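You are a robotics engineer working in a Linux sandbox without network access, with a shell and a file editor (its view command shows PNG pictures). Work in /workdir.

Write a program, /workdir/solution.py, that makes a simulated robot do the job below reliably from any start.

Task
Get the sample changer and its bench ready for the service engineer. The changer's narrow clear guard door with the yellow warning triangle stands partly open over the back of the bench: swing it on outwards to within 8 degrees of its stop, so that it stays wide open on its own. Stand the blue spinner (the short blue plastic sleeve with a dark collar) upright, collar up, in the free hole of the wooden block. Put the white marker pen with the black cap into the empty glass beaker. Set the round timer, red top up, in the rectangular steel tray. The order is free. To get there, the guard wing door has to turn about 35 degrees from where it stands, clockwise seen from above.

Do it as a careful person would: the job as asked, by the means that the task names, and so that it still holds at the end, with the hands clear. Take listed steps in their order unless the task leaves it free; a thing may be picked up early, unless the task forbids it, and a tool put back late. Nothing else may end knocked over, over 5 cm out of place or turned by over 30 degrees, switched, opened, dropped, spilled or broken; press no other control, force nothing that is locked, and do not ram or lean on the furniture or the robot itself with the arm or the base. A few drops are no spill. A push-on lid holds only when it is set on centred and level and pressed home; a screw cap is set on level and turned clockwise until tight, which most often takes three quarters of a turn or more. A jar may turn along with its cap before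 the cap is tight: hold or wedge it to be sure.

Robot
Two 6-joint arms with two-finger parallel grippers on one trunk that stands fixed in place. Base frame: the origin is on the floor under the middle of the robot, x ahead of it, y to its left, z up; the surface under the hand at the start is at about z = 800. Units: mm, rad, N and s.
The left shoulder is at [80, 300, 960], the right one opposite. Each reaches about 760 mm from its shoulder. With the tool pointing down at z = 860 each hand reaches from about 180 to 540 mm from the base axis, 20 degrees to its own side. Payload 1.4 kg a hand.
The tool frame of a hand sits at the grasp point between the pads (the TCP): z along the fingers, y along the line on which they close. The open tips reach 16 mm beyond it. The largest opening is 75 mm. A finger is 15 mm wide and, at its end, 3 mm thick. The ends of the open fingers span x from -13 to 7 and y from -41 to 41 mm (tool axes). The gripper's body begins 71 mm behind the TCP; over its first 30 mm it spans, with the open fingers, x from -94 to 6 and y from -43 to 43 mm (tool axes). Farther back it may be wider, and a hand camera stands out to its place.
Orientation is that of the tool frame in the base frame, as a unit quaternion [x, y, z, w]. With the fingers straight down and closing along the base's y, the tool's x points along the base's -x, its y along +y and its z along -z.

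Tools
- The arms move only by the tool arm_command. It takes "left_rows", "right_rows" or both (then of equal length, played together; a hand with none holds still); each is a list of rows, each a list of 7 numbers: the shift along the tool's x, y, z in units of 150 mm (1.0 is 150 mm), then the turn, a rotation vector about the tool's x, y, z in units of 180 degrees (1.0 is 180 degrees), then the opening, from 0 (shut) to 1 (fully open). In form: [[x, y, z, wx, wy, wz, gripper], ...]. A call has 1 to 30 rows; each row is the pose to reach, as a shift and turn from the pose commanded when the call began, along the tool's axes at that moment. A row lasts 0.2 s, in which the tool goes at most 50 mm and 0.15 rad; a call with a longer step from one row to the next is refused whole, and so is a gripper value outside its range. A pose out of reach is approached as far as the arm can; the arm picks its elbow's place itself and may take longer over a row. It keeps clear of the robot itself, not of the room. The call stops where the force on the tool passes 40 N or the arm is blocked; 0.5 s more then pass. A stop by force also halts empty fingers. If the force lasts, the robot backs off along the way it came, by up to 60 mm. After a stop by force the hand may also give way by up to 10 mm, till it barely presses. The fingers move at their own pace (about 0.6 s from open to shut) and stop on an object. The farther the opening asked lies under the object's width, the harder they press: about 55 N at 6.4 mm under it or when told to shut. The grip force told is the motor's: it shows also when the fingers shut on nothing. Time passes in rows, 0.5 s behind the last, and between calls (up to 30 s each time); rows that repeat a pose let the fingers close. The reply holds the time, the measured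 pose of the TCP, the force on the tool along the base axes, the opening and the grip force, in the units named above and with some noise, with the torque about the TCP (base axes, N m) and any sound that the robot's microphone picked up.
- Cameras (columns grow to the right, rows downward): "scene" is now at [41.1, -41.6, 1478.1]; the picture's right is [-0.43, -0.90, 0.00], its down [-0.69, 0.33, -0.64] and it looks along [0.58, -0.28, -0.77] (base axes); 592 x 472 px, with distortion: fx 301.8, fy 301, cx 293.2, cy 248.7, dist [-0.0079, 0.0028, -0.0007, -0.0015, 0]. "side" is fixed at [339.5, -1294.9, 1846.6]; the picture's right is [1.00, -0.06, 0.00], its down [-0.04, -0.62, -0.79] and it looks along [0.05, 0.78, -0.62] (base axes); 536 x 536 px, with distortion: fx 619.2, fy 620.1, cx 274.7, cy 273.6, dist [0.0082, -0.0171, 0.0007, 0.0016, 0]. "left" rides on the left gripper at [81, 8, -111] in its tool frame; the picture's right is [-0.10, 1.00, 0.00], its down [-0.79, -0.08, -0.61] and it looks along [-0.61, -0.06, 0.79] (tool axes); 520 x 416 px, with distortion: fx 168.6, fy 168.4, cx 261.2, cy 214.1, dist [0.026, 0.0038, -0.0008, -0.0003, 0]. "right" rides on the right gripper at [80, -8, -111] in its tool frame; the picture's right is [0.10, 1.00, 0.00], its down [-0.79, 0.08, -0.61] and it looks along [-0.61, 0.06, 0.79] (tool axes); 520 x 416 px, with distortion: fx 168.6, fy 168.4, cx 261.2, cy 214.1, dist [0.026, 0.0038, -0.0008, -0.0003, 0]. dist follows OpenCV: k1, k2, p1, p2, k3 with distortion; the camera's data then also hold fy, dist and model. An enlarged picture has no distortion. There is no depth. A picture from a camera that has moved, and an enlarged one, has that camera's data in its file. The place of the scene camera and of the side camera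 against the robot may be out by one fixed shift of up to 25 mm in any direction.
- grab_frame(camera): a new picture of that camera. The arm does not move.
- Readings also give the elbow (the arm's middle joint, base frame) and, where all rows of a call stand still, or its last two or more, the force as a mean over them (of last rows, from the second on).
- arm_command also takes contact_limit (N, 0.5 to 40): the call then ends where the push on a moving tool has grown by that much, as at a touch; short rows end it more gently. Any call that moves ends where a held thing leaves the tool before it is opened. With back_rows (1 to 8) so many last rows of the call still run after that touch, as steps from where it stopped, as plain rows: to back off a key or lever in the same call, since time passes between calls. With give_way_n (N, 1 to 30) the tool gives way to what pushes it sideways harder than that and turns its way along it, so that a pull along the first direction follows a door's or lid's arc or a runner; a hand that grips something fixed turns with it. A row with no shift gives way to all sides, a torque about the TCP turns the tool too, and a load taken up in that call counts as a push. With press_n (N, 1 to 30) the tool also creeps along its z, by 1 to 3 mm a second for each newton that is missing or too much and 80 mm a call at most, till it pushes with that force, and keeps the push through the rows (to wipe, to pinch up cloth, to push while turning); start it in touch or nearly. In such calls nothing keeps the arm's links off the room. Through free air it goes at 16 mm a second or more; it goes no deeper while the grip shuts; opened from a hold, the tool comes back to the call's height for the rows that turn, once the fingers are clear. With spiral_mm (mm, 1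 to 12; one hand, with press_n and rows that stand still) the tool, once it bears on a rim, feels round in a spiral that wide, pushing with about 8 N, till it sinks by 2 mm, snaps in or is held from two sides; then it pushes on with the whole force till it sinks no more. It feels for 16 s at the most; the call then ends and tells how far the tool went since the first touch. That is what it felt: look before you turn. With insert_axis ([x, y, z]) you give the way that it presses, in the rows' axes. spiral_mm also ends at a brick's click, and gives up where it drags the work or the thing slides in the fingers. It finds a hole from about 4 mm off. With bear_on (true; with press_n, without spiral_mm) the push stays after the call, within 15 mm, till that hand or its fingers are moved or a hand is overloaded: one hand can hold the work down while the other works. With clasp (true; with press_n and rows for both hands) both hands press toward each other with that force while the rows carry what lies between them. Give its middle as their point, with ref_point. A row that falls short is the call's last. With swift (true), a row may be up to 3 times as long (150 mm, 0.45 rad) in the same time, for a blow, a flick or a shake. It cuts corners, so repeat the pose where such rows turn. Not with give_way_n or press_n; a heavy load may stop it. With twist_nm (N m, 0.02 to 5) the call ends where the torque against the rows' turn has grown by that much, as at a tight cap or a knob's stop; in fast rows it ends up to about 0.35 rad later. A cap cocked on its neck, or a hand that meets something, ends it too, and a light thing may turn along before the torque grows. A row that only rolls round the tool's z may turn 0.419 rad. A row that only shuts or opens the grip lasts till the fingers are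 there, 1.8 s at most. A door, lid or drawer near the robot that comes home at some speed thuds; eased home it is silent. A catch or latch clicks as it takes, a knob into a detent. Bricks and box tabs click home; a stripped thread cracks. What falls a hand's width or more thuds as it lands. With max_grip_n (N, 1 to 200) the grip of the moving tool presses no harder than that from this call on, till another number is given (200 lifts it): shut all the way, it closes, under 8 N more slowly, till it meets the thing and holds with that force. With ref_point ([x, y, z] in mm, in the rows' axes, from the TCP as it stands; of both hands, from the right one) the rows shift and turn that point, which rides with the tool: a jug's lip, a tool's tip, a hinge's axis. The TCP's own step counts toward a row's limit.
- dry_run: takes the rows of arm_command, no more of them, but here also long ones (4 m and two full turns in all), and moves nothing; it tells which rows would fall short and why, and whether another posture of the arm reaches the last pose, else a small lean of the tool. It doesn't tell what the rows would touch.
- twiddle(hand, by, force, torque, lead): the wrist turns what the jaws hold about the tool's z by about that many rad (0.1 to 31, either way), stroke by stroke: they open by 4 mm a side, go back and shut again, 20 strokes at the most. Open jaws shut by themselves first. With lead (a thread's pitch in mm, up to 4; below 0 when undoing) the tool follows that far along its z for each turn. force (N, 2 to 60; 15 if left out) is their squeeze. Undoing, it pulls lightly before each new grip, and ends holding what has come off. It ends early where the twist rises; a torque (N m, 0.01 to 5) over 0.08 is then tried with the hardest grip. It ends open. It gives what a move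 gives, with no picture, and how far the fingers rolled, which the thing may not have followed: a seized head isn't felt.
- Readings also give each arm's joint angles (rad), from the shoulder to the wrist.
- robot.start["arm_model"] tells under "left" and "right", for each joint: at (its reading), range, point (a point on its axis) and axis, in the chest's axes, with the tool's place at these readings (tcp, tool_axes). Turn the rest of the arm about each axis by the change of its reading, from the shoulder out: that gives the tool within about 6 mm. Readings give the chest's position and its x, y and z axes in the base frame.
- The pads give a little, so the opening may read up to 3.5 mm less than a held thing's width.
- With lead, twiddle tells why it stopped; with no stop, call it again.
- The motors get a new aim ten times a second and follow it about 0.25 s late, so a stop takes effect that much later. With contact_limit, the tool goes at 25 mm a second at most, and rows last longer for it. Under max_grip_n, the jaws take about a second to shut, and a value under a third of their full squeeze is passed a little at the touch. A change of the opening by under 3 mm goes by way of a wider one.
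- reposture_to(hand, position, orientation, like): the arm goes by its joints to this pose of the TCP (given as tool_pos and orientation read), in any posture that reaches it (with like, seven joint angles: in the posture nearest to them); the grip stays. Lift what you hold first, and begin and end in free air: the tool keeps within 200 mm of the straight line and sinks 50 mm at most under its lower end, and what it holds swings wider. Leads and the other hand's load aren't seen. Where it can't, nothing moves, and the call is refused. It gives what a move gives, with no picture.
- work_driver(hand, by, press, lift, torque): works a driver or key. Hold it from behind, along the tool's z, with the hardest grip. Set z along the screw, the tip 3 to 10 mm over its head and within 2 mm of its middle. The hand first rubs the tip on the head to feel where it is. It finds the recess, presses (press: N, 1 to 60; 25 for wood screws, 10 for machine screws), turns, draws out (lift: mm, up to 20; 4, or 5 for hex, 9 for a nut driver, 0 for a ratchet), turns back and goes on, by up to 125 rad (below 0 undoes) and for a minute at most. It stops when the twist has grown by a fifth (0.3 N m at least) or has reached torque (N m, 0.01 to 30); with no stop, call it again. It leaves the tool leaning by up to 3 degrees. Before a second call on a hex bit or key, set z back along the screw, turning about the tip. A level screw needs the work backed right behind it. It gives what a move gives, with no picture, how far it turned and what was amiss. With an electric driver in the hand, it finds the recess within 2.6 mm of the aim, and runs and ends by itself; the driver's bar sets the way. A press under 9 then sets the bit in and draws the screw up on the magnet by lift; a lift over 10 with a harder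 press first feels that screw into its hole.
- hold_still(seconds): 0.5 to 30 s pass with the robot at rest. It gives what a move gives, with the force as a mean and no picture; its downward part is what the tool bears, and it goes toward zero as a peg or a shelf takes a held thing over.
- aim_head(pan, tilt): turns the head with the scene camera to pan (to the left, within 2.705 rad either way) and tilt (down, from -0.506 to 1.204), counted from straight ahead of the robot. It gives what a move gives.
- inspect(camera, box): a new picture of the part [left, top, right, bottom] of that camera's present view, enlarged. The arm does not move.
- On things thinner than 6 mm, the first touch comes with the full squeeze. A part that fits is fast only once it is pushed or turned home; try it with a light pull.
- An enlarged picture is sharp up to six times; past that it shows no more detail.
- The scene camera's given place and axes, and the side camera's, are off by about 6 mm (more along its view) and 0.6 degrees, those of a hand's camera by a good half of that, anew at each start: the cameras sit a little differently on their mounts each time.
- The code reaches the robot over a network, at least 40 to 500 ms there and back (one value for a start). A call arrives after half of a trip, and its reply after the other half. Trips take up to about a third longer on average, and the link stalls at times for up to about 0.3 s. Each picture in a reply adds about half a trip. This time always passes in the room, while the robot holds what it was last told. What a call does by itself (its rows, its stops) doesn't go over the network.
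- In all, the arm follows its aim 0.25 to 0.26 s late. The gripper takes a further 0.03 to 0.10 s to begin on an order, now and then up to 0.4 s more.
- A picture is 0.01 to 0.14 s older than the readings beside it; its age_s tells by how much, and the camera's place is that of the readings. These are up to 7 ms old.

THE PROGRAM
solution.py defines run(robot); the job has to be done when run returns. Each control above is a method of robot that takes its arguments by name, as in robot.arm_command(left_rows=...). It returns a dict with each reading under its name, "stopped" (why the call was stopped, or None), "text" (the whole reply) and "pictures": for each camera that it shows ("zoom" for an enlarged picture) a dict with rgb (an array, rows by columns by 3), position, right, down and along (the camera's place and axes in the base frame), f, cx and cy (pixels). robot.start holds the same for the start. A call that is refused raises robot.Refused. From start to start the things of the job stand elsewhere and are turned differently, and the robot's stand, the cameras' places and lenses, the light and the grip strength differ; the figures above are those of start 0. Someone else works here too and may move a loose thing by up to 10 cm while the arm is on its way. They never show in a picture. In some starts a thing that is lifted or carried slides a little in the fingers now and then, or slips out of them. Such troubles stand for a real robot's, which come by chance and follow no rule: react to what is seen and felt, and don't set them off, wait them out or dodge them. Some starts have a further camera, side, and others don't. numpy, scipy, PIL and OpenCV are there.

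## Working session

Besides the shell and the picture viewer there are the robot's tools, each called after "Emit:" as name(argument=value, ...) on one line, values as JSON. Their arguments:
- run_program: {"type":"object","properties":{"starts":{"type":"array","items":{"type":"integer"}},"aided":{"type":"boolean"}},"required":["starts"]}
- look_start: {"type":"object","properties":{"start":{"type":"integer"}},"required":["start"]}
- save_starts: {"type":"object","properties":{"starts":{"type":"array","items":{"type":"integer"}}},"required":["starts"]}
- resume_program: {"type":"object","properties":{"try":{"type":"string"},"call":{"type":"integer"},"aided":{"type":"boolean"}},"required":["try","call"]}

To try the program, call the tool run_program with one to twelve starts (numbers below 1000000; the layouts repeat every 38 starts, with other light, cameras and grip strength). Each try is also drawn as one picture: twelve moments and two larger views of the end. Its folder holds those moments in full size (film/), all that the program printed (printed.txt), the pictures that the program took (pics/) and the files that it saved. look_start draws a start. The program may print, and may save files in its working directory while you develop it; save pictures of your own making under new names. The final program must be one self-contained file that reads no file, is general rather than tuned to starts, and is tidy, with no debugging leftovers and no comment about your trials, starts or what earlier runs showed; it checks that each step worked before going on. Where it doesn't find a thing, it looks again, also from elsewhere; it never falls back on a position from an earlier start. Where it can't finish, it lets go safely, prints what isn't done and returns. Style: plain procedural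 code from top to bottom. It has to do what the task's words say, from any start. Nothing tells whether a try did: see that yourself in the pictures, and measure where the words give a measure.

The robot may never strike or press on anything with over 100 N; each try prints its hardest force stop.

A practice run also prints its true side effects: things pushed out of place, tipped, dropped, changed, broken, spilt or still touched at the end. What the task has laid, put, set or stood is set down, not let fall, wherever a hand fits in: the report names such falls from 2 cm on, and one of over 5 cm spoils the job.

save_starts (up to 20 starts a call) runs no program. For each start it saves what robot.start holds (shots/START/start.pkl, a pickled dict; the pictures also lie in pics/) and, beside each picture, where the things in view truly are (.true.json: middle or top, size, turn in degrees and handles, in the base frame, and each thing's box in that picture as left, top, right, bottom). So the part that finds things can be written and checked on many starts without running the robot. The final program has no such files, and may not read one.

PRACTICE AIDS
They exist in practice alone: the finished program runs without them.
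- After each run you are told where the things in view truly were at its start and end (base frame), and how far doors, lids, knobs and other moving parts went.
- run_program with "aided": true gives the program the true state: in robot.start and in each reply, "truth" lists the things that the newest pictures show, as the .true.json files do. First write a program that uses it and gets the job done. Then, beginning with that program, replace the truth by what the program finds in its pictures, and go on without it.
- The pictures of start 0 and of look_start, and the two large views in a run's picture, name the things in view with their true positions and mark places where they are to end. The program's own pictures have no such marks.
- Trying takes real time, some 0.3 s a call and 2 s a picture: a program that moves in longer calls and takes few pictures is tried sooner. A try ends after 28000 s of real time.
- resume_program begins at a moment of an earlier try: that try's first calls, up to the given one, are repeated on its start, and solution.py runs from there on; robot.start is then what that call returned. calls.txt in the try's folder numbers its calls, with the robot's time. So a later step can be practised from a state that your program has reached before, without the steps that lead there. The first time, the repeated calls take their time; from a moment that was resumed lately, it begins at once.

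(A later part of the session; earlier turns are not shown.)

Emit:
run_program(starts=[110,148,44,99,183,220,269,309,350,391,433,471], aided=true)

```text
start 110: the program ran to its end; ended at 319 s after 268 calls; force stops 0; side effects: none; picture: runs/024_start110/film.png
truly, at the start (base frame, mm): guard wing door middle [761.0, -108.0, 1194.0], turned to 65.0 degrees (shut 0.0, open 100.0); spare spinner middle [313.0, -49.0, 811.0], turned -90.0 degrees; free spinner block hole top [520.0, -140.0, 806.0], turned -90.0 degrees; marker pen middle [270.0, 70.0, 809.0], turned -90.0 degrees; lab beaker middle [416.0, -36.0, 847.0], turned -173.0 degrees; kitchen timer middle [372.0, -210.0, 817.0], turned 57.0 degrees; parts tray middle [373.0, -452.0, 812.0], turned -92.0 degrees; dial middle [372.0, -210.0, 848.0], turned to 0.0 degrees (shut 0.0, open 355.0); filled blue-capped tube middle [505.0, 294.0, 895.0], turned -90.0 degrees; filled green-capped tube middle [505.0, 262.0, 895.0], turned -90.0 degrees; filled yellow-capped tube middle [505.0, 230.0, 895.0], turned -90.0 degrees; tube rack middle [505.0, 230.0, 835.0], turned -90.0 degrees; depth gauge middle [530.0, -260.0, 865.0], turned -90.0 degrees; tube cap middle [505.0, 294.0, 982.0], turned -90.0 degrees; empty white-capped tube middle [505.0, 198.0, 895.0], turned -90.0 degrees; tube cap middle [505.0, 262.0, 982.0], turned -90.0 degrees
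truly, at the end (base frame, mm): guard wing door middle [709.0, -57.0, 1194.0], turned to 100.0 degrees (shut 0.0, open 100.0); spare spinner middle [528.0, -138.0, 843.0], turned 150.0 degrees; free spinner block hole top [527.0, -139.0, 806.0], turned -88.0 degrees; marker pen middle [435.0, -45.0, 870.0], turned 1.0 degrees; lab beaker middle [422.0, -51.0, 847.0], turned -162.0 degrees; kitchen timer middle [364.0, -453.0, 821.0], turned -17.0 degrees; parts tray middle [373.0, -452.0, 812.0], turned -92.0 degrees; dial middle [364.0, -453.0, 852.0], turned to 0.1 degrees (shut 0.0, open 355.0)
truly, parts that move: guard wing door turns from 0 (shut) to 100 (open) degrees: 65 at the start, 65 to 100 on the way, 100 at the end; dial turns from 0 (shut) to 355 (open) degrees: 0 at the start, 0 to 0.1 on the way, 0.1 at the end; top bench drawer slides from 0 (shut) to 380 (open) mm: 0 at the start, 0 to 0 on the way, 0 at the end; mixer switch turns from -12 (shut) to 12 (open) degrees: -12 at the start, -12 to -12 on the way, -12 at the end
timer: it is not where it was seen
All done.

start 148: the program ran to its end; ended at 309 s after 245 calls; force stops 0; side effects: none; picture: runs/024_start148/film.png
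truly, at the start (base frame, mm): guard wing door middle [761.0, -108.0, 1194.0], turned to 65.0 degrees (shut 0.0, open 100.0); spare spinner middle [313.0, -49.0, 811.0], turned -90.0 degrees; free spinner block hole top [520.0, -140.0, 806.0], turned -90.0 degrees; marker pen middle [270.0, 70.0, 809.0], turned -90.0 degrees; lab beaker middle [416.0, -36.0, 847.0], turned -173.0 degrees; kitchen timer middle [372.0, -210.0, 817.0], turned 57.0 degrees; parts tray middle [373.0, -452.0, 812.0], turned -92.0 degrees; dial middle [372.0, -210.0, 848.0], turned to 0.0 degrees (shut 0.0, open 355.0); filled blue-capped tube middle [505.0, 294.0, 895.0], turned -90.0 degrees; filled green-capped tube middle [505.0, 262.0, 895.0], turned -90.0 degrees; filled yellow-capped tube middle [505.0, 230.0, 895.0], turned -90.0 degrees; tube rack middle [505.0, 230.0, 835.0], turned -90.0 degrees; depth gauge middle [530.0, -260.0, 865.0], turned -90.0 degrees; tube cap middle [505.0, 294.0, 982.0], turned -90.0 degrees; tube cap middle [505.0, 262.0, 982.0], turned -90.0 degrees; empty white-capped tube middle [505.0, 198.0, 895.0], turned -90.0 degrees
truly, at the end (base frame, mm): guard wing door middle [709.0, -57.0, 1194.0], turned to 100.0 degrees (shut 0.0, open 100.0); spare spinner middle [527.0, -138.0, 843.0], turned 145.0 degrees; free spinner block hole top [526.0, -139.0, 806.0], turned -88.0 degrees; marker pen middle [438.0, -51.0, 870.0], turned -3.0 degrees; lab beaker middle [424.0, -52.0, 847.0], turned -168.0 degrees; kitchen timer middle [382.0, -457.0, 821.0], turned 116.0 degrees; parts tray middle [373.0, -452.0, 812.0], turned -91.0 degrees; dial middle [382.0, -457.0, 852.0], turned to 0.1 degrees (shut 0.0, open 355.0)
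truly, parts that move: guard wing door turns from 0 (shut) to 100 (open) degrees: 65 at the start, 65 to 100 on the way, 100 at the end; dial turns from 0 (shut) to 355 (open) degrees: 0 at the start, 0 to 0.1 on the way, 0.1 at the end; top bench drawer slides from 0 (shut) to 380 (open) mm: 0 at the start, 0 to 0 on the way, 0 at the end; mixer switch turns from -12 (shut) to 12 (open) degrees: -12 at the start, -12 to -12 on the way, -12 at the end; rubber mixer cup slides from 0 (shut) to 4 (open) mm: -0 at the start, -0 to -0 on the way, -0 at the end
All done.

start 44: the program ran to its end; ended at 375 s after 276 calls; force stops 0; side effects: none; picture: runs/024_start44/film.png
truly, at the start (base frame, mm): guard wing door middle [761.0, -108.0, 1194.0], turned to 65.0 degrees (shut 0.0, open 100.0); spare spinner middle [313.0, -49.0, 811.0], turned -90.0 degrees; free spinner block hole top [520.0, -140.0, 806.0], turned -90.0 degrees; marker pen middle [270.0, 70.0, 809.0], turned -90.0 degrees; lab beaker middle [431.0, 14.0, 847.0], turned -168.0 degrees; kitchen timer middle [257.0, -138.0, 817.0], turned -54.0 degrees; parts tray middle [354.0, -366.0, 812.0], turned 96.0 degrees; filled blue-capped tube middle [505.0, 294.0, 895.0], turned -90.0 degrees; filled red-capped tube middle [505.0, 326.0, 895.0], turned -90.0 degrees; filled green-capped tube middle [505.0, 262.0, 895.0], turned -90.0 degrees; filled yellow-capped tube middle [505.0, 230.0, 895.0], turned -90.0 degrees; tube rack middle [505.0, 230.0, 835.0], turned -90.0 degrees; depth gauge middle [530.0, -260.0, 865.0], turned -90.0 degrees; tube cap middle [505.0, 294.0, 982.0], turned -90.0 degrees; empty white-capped tube middle [505.0, 198.0, 895.0], turned -90.0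 degrees; tube cap middle [505.0, 326.0, 982.0], turned -90.0 degrees
truly, at the end (base frame, mm): guard wing door middle [709.0, -57.0, 1194.0], turned to 100.0 degrees (shut 0.0, open 100.0); spare spinner middle [532.0, -138.0, 843.0], turned 131.0 degrees; free spinner block hole top [531.0, -139.0, 806.0], turned -87.0 degrees; marker pen middle [440.0, 21.0, 869.0], turned 56.0 degrees; lab beaker middle [431.0, 15.0, 847.0], turned -168.0 degrees; kitchen timer middle [358.0, -371.0, 821.0], turned -136.0 degrees; parts tray middle [354.0, -366.0, 812.0], turned 96.0 degrees; dial middle [358.0, -371.0, 852.0], turned to 0.4 degrees (shut 0.0, open 355.0)
truly, parts that move: guard wing door turns from 0 (shut) to 100 (open) degrees: 65 at the start, 65 to 100 on the way, 100 at the end; dial turns from 0 (shut) to 355 (open) degrees: 0 at the start, 0 to 0.4 on the way, 0.4 at the end; top bench drawer slides from 0 (shut) to 380 (open) mm: 0 at the start, 0 to 0 on the way, 0 at the end; mixer switch turns from -12 (shut) to 12 (open) degrees: -12 at the start, -12 to -12 on the way, -12 at the end; rubber mixer cup slides from 0 (shut) to 4 (open) mm: -0 at the start, -0 to -0 on the way, -0 at the end
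All done.

start 99: the program ran to its end; ended at 488 s after 334 calls; force stops 0; side effects: none; picture: runs/024_start99/film.png
truly, at the start (base frame, mm): guard wing door middle [811.0, -108.0, 1194.0], turned to 65.0 degrees (shut 0.0, open 100.0); spare spinner middle [363.0, -49.0, 811.0], turned -90.0 degrees; free spinner block hole top [570.0, -140.0, 806.0], turned -90.0 degrees; marker pen middle [320.0, 70.0, 809.0], turned -90.0 degrees; lab beaker middle [451.0, 103.0, 847.0], turned 174.0 degrees; kitchen timer middle [406.0, -275.0, 817.0], turned -81.0 degrees; parts tray middle [358.0, -471.0, 812.0], turned -68.0 degrees; dial middle [406.0, -275.0, 848.0], turned to 0.0 degrees (shut 0.0, open 355.0); filled blue-capped tube middle [555.0, 294.0, 895.0], turned -90.0 degrees; filled red-capped tube middle [555.0, 326.0, 895.0], turned -90.0 degrees; filled green-capped tube middle [555.0, 262.0, 895.0], turned -90.0 degrees; filled yellow-capped tube middle [555.0, 230.0, 895.0], turned -90.0 degrees; tube rack middle [555.0, 230.0, 835.0], turned -90.0 degrees; tube cap middle [555.0, 294.0, 982.0], turned -90.0 degrees; tube cap middle [555.0, 326.0, 982.0], turned -90.0 degrees; empty white-capped tube middle [555.0, 198.0, 895.0], turned -90.0 degrees
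truly, at the end (base frame, mm): guard wing door middle [759.0, -57.0, 1194.0], turned to 100.0 degrees (shut 0.0, open 100.0); spare spinner middle [575.0, -139.0, 843.0], turned 170.0 degrees; free spinner block hole top [575.0, -139.0, 806.0], turned -89.0 degrees; marker pen middle [462.0, 106.0, 869.0], turned 11.0 degrees; lab beaker middle [451.0, 103.0, 847.0], turned 174.0 degrees; kitchen timer middle [361.0, -474.0, 821.0], turned 14.0 degrees; parts tray middle [358.0, -471.0, 812.0], turned -68.0 degrees; dial middle [361.0, -474.0, 852.0], turned to 0.0 degrees (shut 0.0, open 355.0)
truly, parts that move: guard wing door turns from 0 (shut) to 100 (open) degrees: 65 at the start, 65 to 100 on the way, 100 at the end; dial turns from 0 (shut) to 355 (open) degrees: 0 at the start, 0 to 0 on the way, 0 at the end; top bench drawer slides from 0 (shut) to 380 (open) mm: 0 at the start, 0 to 0 on the way, 0 at the end; mixer switch turns from -12 (shut) to 12 (open) degrees: -12 at the start, -12 to -12 on the way, -12 at the end; rubber mixer cup slides from 0 (shut) to 4 (open) mm: -0 at the start, -0 to -0 on the way, -0 at the end
timer: the grip missed
spinner: it slipped from the fingers
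All done.

start 183: the program ran to its end; ended at 276 s after 231 calls; force stops 0; side effects: none; picture: runs/024_start183/film.png
truly, at the start (base frame, mm): guard wing door middle [761.0, -8.0, 1194.0], turned to 65.0 degrees (shut 0.0, open 100.0); spare spinner middle [313.0, 51.0, 811.0], turned -90.0 degrees; free spinner block hole top [520.0, -40.0, 806.0], turned -90.0 degrees; marker pen middle [270.0, 170.0, 809.0], turned -90.0 degrees; lab beaker middle [358.0, 143.0, 847.0], turned 8.0 degrees; kitchen timer middle [226.0, -182.0, 817.0], turned -166.0 degrees; parts tray middle [349.0, -407.0, 812.0], turned -102.0 degrees; filled yellow-capped tube middle [505.0, 330.0, 895.0], turned -90.0 degrees; empty blue-capped tube middle [505.0, 266.0, 895.0], turned -90.0 degrees; tube rack middle [505.0, 330.0, 835.0], turned -90.0 degrees; filled green-capped tube middle [505.0, 362.0, 895.0], turned -90.0 degrees; vial cap middle [535.0, -286.0, 861.0], turned -90.0 degrees; vial cap middle [535.0, -332.0, 861.0], turned -90.0 degrees; filled blue-capped tube middle [505.0, 394.0, 895.0], turned -90.0 degrees; sample vial middle [535.0, -286.0, 834.0], turned -90.0 degrees; sample vial middle [535.0, -332.0, 834.0], turned -90.0 degrees
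truly, at the end (base frame, mm): guard wing door middle [709.0, 43.0, 1194.0], turned to 100.0 degrees (shut 0.0, open 100.0); spare spinner middle [524.0, -38.0, 843.0], turned 151.0 degrees; free spinner block hole top [525.0, -39.0, 806.0], turned -89.0 degrees; marker pen middle [398.0, 62.0, 871.0], turned 8.0 degrees; lab beaker middle [381.0, 61.0, 847.0], turned 10.0 degrees; kitchen timer middle [352.0, -411.0, 821.0], turned -150.0 degrees; parts tray middle [349.0, -407.0, 812.0], turned -102.0 degrees; dial middle [352.0, -411.0, 852.0], turned to 0.0 degrees (shut 0.0, open 355.0)
truly, parts that move: guard wing door turns from 0 (shut) to 100 (open) degrees: 65 at the start, 65 to 100 on the way, 100 at the end; dial turns from 0 (shut) to 355 (open) degrees: 0 at the start, 0 to 0 on the way, 0 at the end; top bench drawer slides from 0 (shut) to 380 (open) mm: 0 at the start, 0 to 0 on the way, 0 at the end; mixer switch turns from -12 (shut) to 12 (open) degrees: -12 at the start, -12 to -12 on the way, -12 at the end; rubber mixer cup slides from 0 (shut) to 4 (open) mm: -0 at the start, -0 to -0 on the way, -0 at the end
All done.

start 220: the program ran to its end; ended at 417 s after 245 calls; force stops 0; side effects: none; picture: runs/024_start220/film.png
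truly, at the start (base frame, mm): guard wing door middle [761.0, -108.0, 1194.0], turned to 65.0 degrees (shut 0.0, open 100.0); spare spinner middle [313.0, -49.0, 811.0], turned -90.0 degrees; free spinner block hole top [520.0, -140.0, 806.0], turned -90.0 degrees; marker pen middle [270.0, 70.0, 809.0], turned -90.0 degrees; lab beaker middle [399.0, 68.0, 847.0], turned -152.0 degrees; kitchen timer middle [391.0, -132.0, 817.0], turned 53.0 degrees; parts tray middle [332.0, -386.0, 812.0], turned 58.0 degrees; filled blue-capped tube middle [505.0, 294.0, 895.0], turned -90.0 degrees; filled green-capped tube middle [505.0, 262.0, 895.0], turned -90.0 degrees; filled yellow-capped tube middle [505.0, 230.0, 895.0], turned -90.0 degrees; tube rack middle [505.0, 230.0, 835.0], turned -90.0 degrees; depth gauge middle [530.0, -260.0, 865.0], turned -90.0 degrees; empty white-capped tube middle [505.0, 198.0, 895.0], turned -90.0 degrees; tube cap middle [505.0, 262.0, 982.0], turned -90.0 degrees; tube cap middle [505.0, 230.0, 982.0], turned -90.0 degrees; vial cap middle [535.0, -386.0, 861.0], turned -90.0 degrees
truly, at the end (base frame, mm): guard wing door middle [709.0, -57.0, 1194.0], turned to 100.0 degrees (shut 0.0, open 100.0); spare spinner middle [522.0, -138.0, 843.0], turned 144.0 degrees; free spinner block hole top [523.0, -139.0, 806.0], turned -89.0 degrees; marker pen middle [393.0, 81.0, 870.0], turned 104.0 degrees; lab beaker middle [401.0, 71.0, 847.0], turned -152.0 degrees; kitchen timer middle [333.0, -379.0, 821.0], turned 38.0 degrees; parts tray middle [332.0, -386.0, 812.0], turned 58.0 degrees; dial middle [333.0, -379.0, 852.0], turned to 0.0 degrees (shut 0.0, open 355.0)
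truly, parts that move: guard wing door turns from 0 (shut) to 100 (open) degrees: 65 at the start, 65 to 100 on the way, 100 at the end; dial turns from 0 (shut) to 355 (open) degrees: 0 at the start, 0 to 0 on the way, 0 at the end; top bench drawer slides from 0 (shut) to 380 (open) mm: 0 at the start, 0 to 0 on the way, 0 at the end; mixer switch turns from -12 (shut) to 12 (open) degrees: -12 at the start, -12 to -12 on the way, -12 at the end; rubber mixer cup slides from 0 (shut) to 4 (open) mm: -0 at the start, -0 to -0 on the way, -0 at the end
All done.

start 269: the program ran to its end; ended at 394 s after 259 calls; force stops 0; side effects: none; picture: runs/024_start269/film.png
truly, at the start (base frame, mm): guard wing door middle [761.0, -108.0, 1194.0], turned to 65.0 degrees (shut 0.0, open 100.0); spare spinner middle [313.0, -49.0, 811.0], turned -90.0 degrees; free spinner block hole top [520.0, -140.0, 806.0], turned -90.0 degrees; marker pen middle [270.0, 70.0, 809.0], turned -90.0 degrees; lab beaker middle [406.0, -32.0, 847.0], turned -78.0 degrees; kitchen timer middle [301.0, -197.0, 817.0], turned 55.0 degrees; parts tray middle [366.0, -524.0, 812.0], turned 23.0 degrees; filled blue-capped tube middle [505.0, 294.0, 895.0], turned -90.0 degrees; filled red-capped tube middle [505.0, 326.0, 895.0], turned -90.0 degrees; filled green-capped tube middle [505.0, 262.0, 895.0], turned -90.0 degrees; filled yellow-capped tube middle [505.0, 230.0, 895.0], turned -90.0 degrees; tube rack middle [505.0, 230.0, 835.0], turned -90.0 degrees; depth gauge middle [530.0, -260.0, 865.0], turned -90.0 degrees; dial middle [301.0, -197.0, 848.0], turned to 0.0 degrees (shut 0.0, open 355.0); tube cap middle [505.0, 294.0, 982.0], turned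 -90.0 degrees; empty white-capped tube middle [505.0, 198.0, 895.0], turned -90.0 degrees
truly, at the end (base frame, mm): guard wing door middle [709.0, -57.0, 1194.0], turned to 100.0 degrees (shut 0.0, open 100.0); spare spinner middle [525.0, -139.0, 843.0], turned 151.0 degrees; free spinner block hole top [526.0, -139.0, 806.0], turned -88.0 degrees; marker pen middle [423.0, -39.0, 871.0], turned -16.0 degrees; lab beaker middle [408.0, -34.0, 847.0], turned -78.0 degrees; kitchen timer middle [367.0, -523.0, 821.0], turned -91.0 degrees; parts tray middle [366.0, -524.0, 812.0], turned 23.0 degrees; dial middle [367.0, -523.0, 852.0], turned to 0.0 degrees (shut 0.0, open 355.0)
truly, parts that move: guard wing door turns from 0 (shut) to 100 (open) degrees: 65 at the start, 65 to 100 on the way, 100 at the end; dial turns from 0 (shut) to 355 (open) degrees: 0 at the start, 0 to 0 on the way, 0 at the end; top bench drawer slides from 0 (shut) to 380 (open) mm: 0 at the start, 0 to 0 on the way, 0 at the end; mixer switch turns from -12 (shut) to 12 (open) degrees: -12 at the start, -12 to -12 on the way, -12 at the end; rubber mixer cup slides from 0 (shut) to 4 (open) mm: -0 at the start, -0 to -0 on the way, -0 at the end
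pen: it slipped from the fingers
All done.

start 309: the program ran to its end; ended at 266 s after 222 calls; force stops 0; side effects: timer was dropped, not set down; kitchen timer was let fall 7 cm into its place; picture: runs/024_start309/film.png
truly, at the start (base frame, mm): guard wing door middle [761.0, -8.0, 1194.0], turned to 65.0 degrees (shut 0.0, open 100.0); spare spinner middle [313.0, 51.0, 811.0], turned -90.0 degrees; free spinner block hole top [520.0, -40.0, 806.0], turned -90.0 degrees; marker pen middle [270.0, 170.0, 809.0], turned -90.0 degrees; lab beaker middle [409.0, 155.0, 847.0], turned -148.0 degrees; kitchen timer middle [269.0, -162.0, 817.0], turned 67.0 degrees; parts tray middle [293.0, -340.0, 812.0], turned -82.0 degrees; empty white-capped tube middle [505.0, 298.0, 895.0], turned -90.0 degrees; filled yellow-capped tube middle [505.0, 330.0, 895.0], turned -90.0 degrees; empty blue-capped tube middle [505.0, 266.0, 895.0], turned -90.0 degrees; tube rack middle [505.0, 330.0, 835.0], turned -90.0 degrees; filled green-capped tube middle [505.0, 362.0, 895.0], turned -90.0 degrees; filled blue-capped tube middle [505.0, 394.0, 895.0], turned -90.0 degrees; vial cap middle [535.0, -286.0, 861.0], turned -90.0 degrees; vial cap middle [535.0, -332.0, 861.0], turned -90.0 degrees; sample vial middle [535.0, -286.0, 834.0], turned -90.0 degrees
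truly, at the end (base frame, mm): guard wing door middle [709.0, 43.0, 1194.0], turned to 100.0 degrees (shut 0.0, open 100.0); spare spinner middle [520.0, -39.0, 843.0], turned 144.0 degrees; free spinner block hole top [520.0, -40.0, 806.0], turned -90.0 degrees; marker pen middle [423.0, 153.0, 870.0], turned 24.0 degrees; lab beaker middle [410.0, 155.0, 847.0], turned -148.0 degrees; kitchen timer middle [292.0, -285.0, 821.0], turned 139.0 degrees; parts tray middle [293.0, -340.0, 812.0], turned -82.0 degrees; dial middle [292.0, -285.0, 852.0], turned to 0.0 degrees (shut 0.0, open 355.0)
truly, parts that move: guard wing door turns from 0 (shut) to 100 (open) degrees: 65 at the start, 65 to 100 on the way, 100 at the end; dial turns from 0 (shut) to 355 (open) degrees: 0 at the start, 0 to 0 on the way, 0 at the end; top bench drawer slides from 0 (shut) to 380 (open) mm: 0 at the start, 0 to 0 on the way, 0 at the end; mixer switch turns from -12 (shut) to 12 (open) degrees: -12 at the start, -12 to -12 on the way, -12 at the end; rubber mixer cup slides from 0 (shut) to 4 (open) mm: -0 at the start, -0 to -0 on the way, -0 at the end
timer: it slipped from the fingers
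All done.

start 350: the program ran to its end; ended at 342 s after 256 calls; force stops 0; side effects: none; picture: runs/024_start350/film.png
truly, at the start (base frame, mm): guard wing door middle [761.0, -108.0, 1194.0], turned to 65.0 degrees (shut 0.0, open 100.0); spare spinner middle [313.0, -49.0, 811.0], turned -90.0 degrees; free spinner block hole top [520.0, -140.0, 806.0], turned -90.0 degrees; marker pen middle [270.0, 70.0, 809.0], turned -90.0 degrees; lab beaker middle [420.0, 12.0, 847.0], turned -55.0 degrees; kitchen timer middle [308.0, -198.0, 817.0], turned 91.0 degrees; parts tray middle [364.0, -428.0, 812.0], turned 75.0 degrees; filled blue-capped tube middle [505.0, 294.0, 895.0], turned -90.0 degrees; filled red-capped tube middle [505.0, 326.0, 895.0], turned -90.0 degrees; filled green-capped tube middle [505.0, 262.0, 895.0], turned -90.0 degrees; filled yellow-capped tube middle [505.0, 230.0, 895.0], turned -90.0 degrees; tube rack middle [505.0, 230.0, 835.0], turned -90.0 degrees; dial middle [308.0, -198.0, 848.0], turned to 0.0 degrees (shut 0.0, open 355.0); depth gauge middle [530.0, -260.0, 865.0], turned -90.0 degrees; tube cap middle [505.0, 326.0, 982.0], turned -90.0 degrees; empty white-capped tube middle [505.0, 198.0, 895.0], turned -90.0 degrees
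truly, at the end (base frame, mm): guard wing door middle [709.0, -57.0, 1194.0], turned to 100.0 degrees (shut 0.0, open 100.0); spare spinner middle [528.0, -138.0, 843.0], turned 159.0 degrees; free spinner block hole top [529.0, -138.0, 806.0], turned -88.0 degrees; marker pen middle [436.0, 11.0, 870.0], turned -1.0 degrees; lab beaker middle [421.0, 12.0, 847.0], turned -55.0 degrees; kitchen timer middle [366.0, -428.0, 821.0], turned -19.0 degrees; parts tray middle [364.0, -428.0, 812.0], turned 75.0 degrees; dial middle [366.0, -428.0, 852.0], turned to 0.3 degrees (shut 0.0, open 355.0)
truly, parts that move: guard wing door turns from 0 (shut) to 100 (open) degrees: 65 at the start, 65 to 100 on the way, 100 at the end; dial turns from 0 (shut) to 355 (open) degrees: 0 at the start, 0 to 0.3 on the way, 0.3 at the end; top bench drawer slides from 0 (shut) to 380 (open) mm: 0 at the start, 0 to 0 on the way, 0 at the end; mixer switch turns from -12 (shut) to 12 (open) degrees: -12 at the start, -12 to -12 on the way, -12 at the end; rubber mixer cup slides from 0 (shut) to 4 (open) mm: -0 at the start, -0 to -0 on the way, -0 at the end
timer: it is not where it was seen
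All done.

start 391: the program ran to its end; ended at 288 s after 201 calls; force stops 0; side effects: none; picture: runs/024_start391/film.png
truly, at the start (base frame, mm): guard wing door middle [761.0, 92.0, 1194.0], turned to 65.0 degrees (shut 0.0, open 100.0); spare spinner middle [313.0, 151.0, 811.0], turned -90.0 degrees; free spinner block hole top [520.0, 60.0, 806.0], turned -90.0 degrees; marker pen middle [270.0, 270.0, 809.0], turned -90.0 degrees; lab beaker middle [390.0, 257.0, 847.0], turned -147.0 degrees; kitchen timer middle [378.0, 15.0, 817.0], turned -92.0 degrees; parts tray middle [346.0, -314.0, 812.0], turned 10.0 degrees; vial cap middle [535.0, -278.0, 861.0], turned -90.0 degrees; sample vial middle [535.0, -278.0, 834.0], turned -90.0 degrees; vial cap middle [535.0, -232.0, 861.0], turned -90.0 degrees; sample vial middle [535.0, -232.0, 834.0], turned -90.0 degrees; vial cap middle [535.0, -186.0, 861.0], turned -90.0 degrees; vial rack middle [560.0, -255.0, 812.0], turned -90.0 degrees; sample vial middle [535.0, -186.0, 834.0], turned -90.0 degrees; vial cap middle [585.0, -278.0, 861.0], turned -90.0 degrees; sample vial middle [585.0, -278.0, 834.0], turned -90.0 degrees
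truly, at the end (base frame, mm): guard wing door middle [709.0, 143.0, 1194.0], turned to 100.0 degrees (shut 0.0, open 100.0); spare spinner middle [521.0, 60.0, 843.0], turned 126.0 degrees; free spinner block hole top [520.0, 60.0, 806.0], turned -90.0 degrees; marker pen middle [404.0, 264.0, 870.0], turned 43.0 degrees; lab beaker middle [393.0, 257.0, 847.0], turned -147.0 degrees; kitchen timer middle [356.0, -306.0, 821.0], turned 179.0 degrees; parts tray middle [346.0, -314.0, 812.0], turned 10.0 degrees
truly, parts that move: guard wing door turns from 0 (shut) to 100 (open) degrees: 65 at the start, 65 to 100 on the way, 100 at the end; dial turns from 0 (shut) to 355 (open) degrees: 0 at the start, 0 to 0 on the way, 0 at the end; top bench drawer slides from 0 (shut) to 380 (open) mm: 0 at the start, 0 to 0 on the way, 0 at the end; rubber mixer cup slides from 0 (shut) to 4 (open) mm: -0 at the start, -0 to -0 on the way, -0 at the end; mixer switch turns from -12 (shut) to 12 (open) degrees: -12 at the start, -12 to -12 on the way, -12 at the end; lock key slides from 0 (shut) to 3 (open) mm: -0 at the start, -0 to -0 on the way, -0 at the end; console power switch turns from -12 (shut) to 12 (open) degrees: 12 at the start, 12 to 12 on the way, 12 at the end
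All done.

start 433: the program ran to its end; ended at 297 s after 243 calls; force stops 0; side effects: none; picture: runs/024_start433/film.png
truly, at the start (base frame, mm): guard wing door middle [811.0, -108.0, 1194.0], turned to 65.0 degrees (shut 0.0, open 100.0); spare spinner middle [363.0, -49.0, 811.0], turned -90.0 degrees; free spinner block hole top [570.0, -140.0, 806.0], turned -90.0 degrees; marker pen middle [320.0, 70.0, 809.0], turned -90.0 degrees; lab beaker middle [409.0, 53.0, 847.0], turned 59.0 degrees; kitchen timer middle [409.0, -190.0, 817.0], turned 31.0 degrees; parts tray middle [358.0, -435.0, 812.0], turned -149.0 degrees; dial middle [409.0, -190.0, 848.0], turned to 0.0 degrees (shut 0.0, open 355.0); filled blue-capped tube middle [555.0, 294.0, 895.0], turned -90.0 degrees; filled red-capped tube middle [555.0, 326.0, 895.0], turned -90.0 degrees; filled green-capped tube middle [555.0, 262.0, 895.0], turned -90.0 degrees; filled yellow-capped tube middle [555.0, 230.0, 895.0], turned -90.0 degrees; tube rack middle [555.0, 230.0, 835.0], turned -90.0 degrees; empty white-capped tube middle [555.0, 198.0, 895.0], turned -90.0 degrees; depth gauge middle [580.0, -260.0, 865.0], turned -90.0 degrees; tube cap middle [555.0, 230.0, 982.0], turned -90.0 degrees
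truly, at the end (base frame, mm): guard wing door middle [759.0, -57.0, 1194.0], turned to 100.0 degrees (shut 0.0, open 100.0); spare spinner middle [576.0, -139.0, 843.0], turned 148.0 degrees; free spinner block hole top [576.0, -139.0, 806.0], turned -89.0 degrees; marker pen middle [422.0, 52.0, 869.0], turned -8.0 degrees; lab beaker middle [410.0, 53.0, 847.0], turned 59.0 degrees; kitchen timer middle [349.0, -434.0, 821.0], turned 17.0 degrees; parts tray middle [358.0, -435.0, 812.0], turned -149.0 degrees; dial middle [349.0, -434.0, 852.0], turned to 0.0 degrees (shut 0.0, open 355.0)
truly, parts that move: guard wing door turns from 0 (shut) to 100 (open) degrees: 65 at the start, 65 to 100 on the way, 100 at the end; dial turns from 0 (shut) to 355 (open) degrees: 0 at the start, 0 to 0 on the way, 0 at the end; top bench drawer slides from 0 (shut) to 380 (open) mm: 0 at the start, 0 to 0 on the way, 0 at the end; mixer switch turns from -12 (shut) to 12 (open) degrees: -12 at the start, -12 to -12 on the way, -12 at the end; rubber mixer cup slides from 0 (shut) to 4 (open) mm: -0 at the start, -0 to -0 on the way, -0 at the end
All done.

start 471: the program ran to its end; ended at 308 s after 243 calls; force stops 0; side effects: none; picture: runs/024_start471/film.png
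truly, at the start (base frame, mm): guard wing door middle [811.0, -108.0, 1194.0], turned to 65.0 degrees (shut 0.0, open 100.0); spare spinner middle [363.0, -49.0, 811.0], turned -90.0 degrees; free spinner block hole top [570.0, -140.0, 806.0], turned -90.0 degrees; marker pen middle [320.0, 70.0, 809.0], turned -90.0 degrees; lab beaker middle [409.0, 53.0, 847.0], turned 59.0 degrees; kitchen timer middle [409.0, -190.0, 817.0], turned 31.0 degrees; parts tray middle [358.0, -435.0, 812.0], turned -149.0 degrees; dial middle [409.0, -190.0, 848.0], turned to 0.0 degrees (shut 0.0, open 355.0); filled blue-capped tube middle [555.0, 294.0, 895.0], turned -90.0 degrees; filled red-capped tube middle [555.0, 326.0, 895.0], turned -90.0 degrees; filled green-capped tube middle [555.0, 262.0, 895.0], turned -90.0 degrees; filled yellow-capped tube middle [555.0, 230.0, 895.0], turned -90.0 degrees; tube rack middle [555.0, 230.0, 835.0], turned -90.0 degrees; tube cap middle [555.0, 294.0, 982.0], turned -90.0 degrees; empty white-capped tube middle [555.0, 198.0, 895.0], turned -90.0 degrees; tube cap middle [555.0, 262.0, 982.0], turned -90.0 degrees
truly, at the end (base frame, mm): guard wing door middle [759.0, -57.0, 1194.0], turned to 100.0 degrees (shut 0.0, open 100.0); spare spinner middle [575.0, -141.0, 843.0], turned 143.0 degrees; free spinner block hole top [575.0, -140.0, 806.0], turned -89.0 degrees; marker pen middle [437.0, -43.0, 869.0], turned -29.0 degrees; lab beaker middle [426.0, -36.0, 847.0], turned 58.0 degrees; kitchen timer middle [350.0, -431.0, 821.0], turned 16.0 degrees; parts tray middle [358.0, -435.0, 812.0], turned -149.0 degrees; dial middle [350.0, -431.0, 852.0], turned to 0.1 degrees (shut 0.0, open 355.0)
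truly, parts that move: guard wing door turns from 0 (shut) to 100 (open) degrees: 65 at the start, 65 to 100 on the way, 100 at the end; dial turns from 0 (shut) to 355 (open) degrees: 0 at the start, 0 to 0.1 on the way, 0.1 at the end; top bench drawer slides from 0 (shut) to 380 (open) mm: 0 at the start, 0 to 0 on the way, 0 at the end; mixer switch turns from -12 (shut) to 12 (open) degrees: -12 at the start, -12 to -12 on the way, -12 at the end; rubber mixer cup slides from 0 (shut) to 4 (open) mm: -0 at the start, -0 to -0 on the way, -0 at the end
All done.
```

```bash
cd /workdir && for f in runs/0{15,16,17,18,19,20,21,22,23,24}_start*/log.txt; do [ -f $f ] && grep -B3 "slipped from" $f | grep -E "mv|slipped" | tail -n 30 | sed "s|^|$(echo $f | cut -d/ -f2) |" | cut -c1-150 | grep -B1 slipped; done 2>/dev/null | grep -v '^--' | paste - - | sed -E 's/rot [0-9.]+ F \[[^]]*\]//; s/\t[^ ]* !!/ /; s/: it slipped from the fingers//' | cut -c1-170
```

```text
017_start0     #77 mv r n22 to [ 340.5   55.6 1043.2] err [   4.5  -37.  -114.6]  open 0.0  stopped in row 14 (right hand):  pen
018_start0     #75 mv r n1 to [334.9 -33.3 863.8] err [0.9 0.2 0.1]  open 0.0  stopped in row 1 (right hand): the held thing le  pen
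019_start32     #78 mv r n1 to [318.9 -28.1 860.4] err [-0.7 -0.5 -1.4]  open 0.0  stopped in row 1 (right hand): the held t  pen
019_start4     #46 mv r n12 to [ 347.4 -256.2  886.4] err [23.2 43.6 11.1]  open 0.0  stopped in row 12 (right hand): the he  timer
019_start8     #61 mv r n15 to [ 360.4 -418.7  909.4] err [ 10.  124.5 -10.5]  open 0.0  stopped in row 11 (right hand): the h  timer
020_start1     #566 mv l n25 to [ 365.7   26.9 1009.2] err [  3.5  32.1 -40. ]  open 0.0  stopped in row 20 (left hand): th  pen
020_start29     #70 mv r n15 to [ 338.6 -417.2  950.1] err [27.3 57.1 -5.7]  open 0.0  stopped in row 11 (right hand): the   timer
020_start5     #109 mv l n1 to [267.2 235.1 877.8] err [  0.4  -0.5 -24.5]  open 0.0  stopped in row 1 (left hand): the held  pen
021_start1     #83 mv r n16 to [ 342.5 -420.6  953.9] err [ -5.1 127.8 -67.1]  open 0.0  stopped in row 10 (right hand): the h  tipped timer
021_start1     #262 mv l n3 to [310.8  46.1 859.4] err [-0.6  3.4 -8.7]  open 0.0    pen
022_start23     #44 mv r n7 to [ 360.2 -470.3  886.9] err [ 50.1 151.9   9.7]  open 0.0  stopped in row 3 (right hand): the   timer
022_start27     #182 mv l n3 to [273.3 220.6 863.5] err [-1.4  1.7 -5. ]  open 0.0    pen
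023_start17     #176 mv l n5 to [273.4  22.1 980.5] err [ 2.2 -0.7  0.6]  open 0.0  stopped in row 5 (left hand): the held t  pen
023_start17     #246 mv r n25 to [ 326.3   88.3 1026.1] err [ -14.   -52.2 -108.9]  open 0.0  stopped in row 12 (right hand  pen
024_start269     #185 mv l n5 to [308.   83.5 859. ] err [ 2.7 -4.3  4.6]  open 0.0    pen
024_start309     #43 mv r n16 to [ 290.5 -332.5  909.8] err [3.8 2.8 4.3]  open 0.0  stopped in row 16 (right hand): the hel  timer
024_start99     #105 mv r n1 to [331.8 -45.3 883.8] err [ 0.  -1.1  0.2]  open 0.0    spinner
```

```bash
cd /workdir && sed -n '1,40p' runs/024_start309/log.txt | cut -c1-200; echo; ./L 24 99 | sed -n 8,24p
```

```text
[0 0] mount left [-2.1 -1.1  8.1] 0.63
[0 0] mount right [-3.2 -2.1  1.1] 0.63
    #2 mv l n5 to [398.6 303.1 990.1] err [-1.1 -0.3 -1.6] rot 0.5 F [-4.   0.7 -3.9] open 75.0  
    #3 mv l n6 to [ 319.5  301.3 1084.1] err [-0.2  0.1 -0.2] rot 0.3 F [3.1 0.3 3.9] open 75.0  
    #4 mv l n19 to [  26.6  557.4 1084.1] err [ 1.2  2.6 -0.8] rot 0.7 F [-1.   3.   3.4] open 75.0  
    #6 mv r n5 to [ 397.  -299.3  989.3] err [-0.6 -0.5 -3.5] rot 0.6 F [-2.7  0.8 -2.8] open 75.0  
    #7 mv r n6 to [ 319.5 -299.2 1084.1] err [-0.6  0.4  3.4] rot 0.5 F [ 2.  -0.9  3.7] open 75.0  
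    #8 mv r n19 to [  26.6 -557.4 1084.1] err [-0.1 -0.4 -0.1] rot 0.2 F [ 0.9  2.4 -3.7] open 75.0  
[11 17] row {p [526.1  53.1 800. ] x [ -0.9 -57.3  -0. ] z [-0.  -0.  57.3] s 0.82}
[19 17] seen timer {p [ 272.9 -157.   800. ] x [57.3 -0.2 -0. ] z [ 0.  -0.  57.3] s 1.00} err [3.9 5. ]
[19 17] seen tray {p [ 292.1 -330.9  800. ] x [-7.1 56.9  0. ] z [ 0.   0.  57.3] s 0.92} err [-0.9  9.1]
[19 17] seen spinner {p [355.5  54.4 808. ] x [ -5.1   0.1 -57.1] z [-57.1   1.3   5.2] s 0.80} err [5.6 4.2]
[19 17] seen pen {p [279.  243.2 809. ] x [  0.    0.  -57.3] z [ -0.5 -57.3  -0. ] s 0.68} err [8.4 6.2]
[19 17] seen beaker {p [413.  156.5 800. ] x [56.8 -7.8  0. ] z [-0.  -0.  57.3] s 0.78} err [4.  1.5]
[20 17] seen tray {p [ 294.1 -330.9  800. ] x [-7.1 56.9  0. ] z [ 0.   0.  57.3] s 0.92} err [1.1 9.1]
[21 17] seen timer {p [ 272.8 -156.8  800. ] x [57.3  0.1 -0. ] z [ 0.  -0.  57.3] s 0.98} err [3.8 5.2]
[22 17] seen block {p [526.  53. 800.] x [ -0.9 -57.3  -0. ] z [-0.  -0.  57.3] s 0.82} err None
[24 17] seen spinner {p [355.4  54.4 808. ] x [ -5.1   0.1 -57.1] z [-57.1   1.4   5.2] s 0.82} err [5.6 4.3]
[25 17] seen beaker {p [413.  156.5 800. ] x [56.8 -7.2  0. ] z [-0.  -0.  57.3] s 0.79} err [4.  1.5]
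[27 17] seen pen {p [278.9 243.2 809. ] x [  0.    0.  -57.3] z [ -0.5 -57.3  -0. ] s 0.68} err [8.3 6.2]
[27 17] plan (0.99 timer right (1.83 0.00 0.00 0) None)
    #28 mv r n4 to [  26.6 -557.8 1084. ] err [ 0.1  0.  -0.1] rot 0.1 F [ 0.2 -0.2  0.1] open 75.0 {'max_grip_n': 200} 
[28 24] way room 28 lift 0 0
    #30 mv r n22 to [ 272.8 -156.8  912. ] err [1.8 1.4 2.4] rot 0.6 F [ 0.2 -0.8  1. ] open 75.0  
[31 29] far timer {p [ 268.4 -158.1  804.3] x [57.3 -0.2 -0.1] z [ 0.1 -0.6 57.3] s 1.00} shift [-4.3 -1.8  0. ]
    #32 mv r n2 to [ 268.5 -158.6  896.3] err [-0.4  0.1 -0.3] rot 0.2 F [1.4 0.3 1. ] open 75.0  
[33 30] near timer {p [ 268.  -157.4  805. ] x [57.3 -0.1 -0. ] z [ 0.  -1.1 57.3] s 1.00} [-0.5  0.1  0.7]
    #34 mv r n1 to [ 268.  -158.4  888.9] err [-0.   0.   0.8] rot 0.0 F [-2.8 -1.   0.5] open 75.0  
[35 31] near timer {p [ 267.7 -157.   805. ] x [57.3 -0.7 -0.1] z [ 0.1 -1.2 57.3] s 0.98} [-0.2  0.3  0.1]
    #36 mv r n7 to [ 267.8 -158.1  827. ] err [-0.2  0.1 -0.2] rot 0.2 F [0.2 0.  3.1] open 75.0  
[36 33] grasp timer [ 267.6 -158.   826.8] truth (269.00 -162.00 817.00)
    #37 mv r n4 to [ 267.6 -158.   826.8] err [-0.4 -0.2 -0.7] rot 0.2 F [ 0.7 -0.7  2.6] open 61.1  
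    #38 mv r n3 to [ 267.2 -158.2  866.1] err [-5.1 -3.1 -8.2] rot 1.3 F [-0.3 -0.4 -4.7] open 61.1  
    #39 mv r n1 to [ 267.2 -158.2  866.1] err [-0.6 -1.4 -0.5] rot 0.4 F [-0.1 -0.1 -6.9] open 61.1  
[40 36] in hand timer [ -0.2  -0.  -31.2] -1.24 -> [ -0.2  -0.3 -30.2] [-1.8 -0.2] (0.77 0.77)
[40 36] placing 1.10 7.50 0 50.37
[41 36] way room 28 lift 0 25
    #43 mv r n16 to [ 290.5 -332.5  909.8] err [3.8 2.8 4.3] rot 1.3 F [ 0.6 -0.4  0.4] open 0.0  stopped in row 16 (right hand): the held thing left the tool; the commanded pose is now the measured o
        ['stopped in row 16 (right hand): the held thing left the tool; the commanded pose is now the measured one']
!! timer: it slipped from the fingers

[19 19] seen beaker {p [448.4  99.9 800. ] x [57.3 -0.4  0. ] z [-0.  -0.  57.3] s 0.86} err [-2.6 -3.1]
[20 19] seen tray {p [ 355.1 -473.9  800. ] x [-21.5  53.1   0. ] z [ 0.   0.  57.3] s 0.86} err [-2.9 -2.9]
[21 19] seen timer {p [ 405.4 -278.4  800. ] x [57.3 -0.7  0. ] z [-0.   0.  57.3] s 1.00} err [-0.6 -3.4]
[22 19] seen block {p [569.2 -53.9 800. ] x [ -0.2 -57.3   0. ] z [ 0.   0.  57.3] s 0.84} err None
[24 19] seen spinner {p [399.2 -52.7 808. ] x [ -5.1   0.1 -57.1] z [-57.    1.7   5.2] s 0.80} err [-0.6 -2.6]
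[25 19] seen beaker {p [448.4  99.9 800. ] x [57.3 -0.8  0. ] z [-0.  -0.  57.3] s 0.85} err [-2.6 -3.1]
[27 19] seen pen {p [321.8 135.7 809. ] x [  0.   -0.  -57.3] z [ -0.3 -57.3   0. ] s 0.82} err [ 1.4 -1.3]
[27 19] plan (1.06 timer right (3.67 -0.30 0.00 0) None)
[31 38] far timer {p [ 407.7 -274.1  804.4] x [57.2  3.9  0.4] z [-0.4  0.2 57.3] s 1.00} shift [1.9 4.5 0. ]
[34 40] near timer {p [ 407.4 -274.6  805. ] x [57.2  3.3  0.5] z [-0.5  0.2 57.3] s 1.00} [-0.4 -0.4  0.6]
[37 43] near timer {p [ 407.3 -275.8  804.7] x [57.2  3.   0.5] z [-0.5  0.3 57.3] s 1.00} [-0.1 -1.2 -0.3]
[38 45] grasp timer [ 407.2 -274.1  828.6] truth (330.00 -287.00 817.00)
!! timer: the grip missed
[46 60] seen tray {p [ 357.  -471.4  800. ] x [-21.5  53.1   0. ] z [ 0.   0.  57.3] s 0.85} err [-1.  -0.4]
[47 60] seen timer {p [ 330.7 -285.3  800. ] x [57.3 -0.2  0. ] z [-0.   0.  57.3] s 1.00} err [0.7 1.7]
[48 60] seen block {p [571.1 -49.4 800. ] x [ -0.2 -57.3   0. ] z [-0.   0.  57.3] s 0.84} err None
[50 60] seen spinner {p [401.  -48.2 808. ] x [ -5.1   0.2 -57.1] z [-57.    1.7   5.2] s 0.80} err [1.2 1.9]
```

```bash
cd /workdir && head -50 runs/024_start309/calls.txt | tail -16 | cut -c1-150; cat t36.py | head -30
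```

```text
35 30.8 s inspect
36 32.9 s arm_command
37 34.5 s arm_command
38 35.7 s arm_command
39 36.5 s arm_command
40 36.6 s grab_frame
41 36.9 s dry_run
42 37.0 s dry_run
43 41.3 s arm_command
44 43.1 s arm_command
45 44.3 s arm_command
46 44.4 s dry_run
47 49.2 s arm_command
48 49.3 s inspect
49 49.6 s inspect
50 49.7 s inspect
import re,glob,numpy as np,sys
v=lambda s:np.array(s.split(),float)
for f in sorted(glob.glob('runs/0*/log.txt')):
    if int(f[5:8])<int(sys.argv[1]): continue
    L=open(f).read().split('\n');first=True
    for i,l in enumerate(L):
        if 'grasp ' in l: first=True;g=i
        if m:=re.search(r'\[(\d+) \d+\] in hand (\w+) \[([^\]]*)\] (\S+) -> \[([^\]]*)\] \[([^\]]*)\] \((.*)\)',l):
            d=v(m[5])-v(m[3]);t=v(m[6])[0]-float(m[4]);s=v(m[7])
            if (np.linalg.norm(d)>10 or abs(t)>4 or s.max()<0.45) and not (s.max()<0.45 and 'hole' in L[i+1]): print(f[5:16],m[1],m[2],'lift' if first else 'later','d',np.round(d),'turn %.0f'%t,'best %.2f'%s.max())
            first=False
        if 'slipped' in l: print(f[5:16],l,'|',[x for x in L[:i] if ' mv ' in x][-1][4:125])
```

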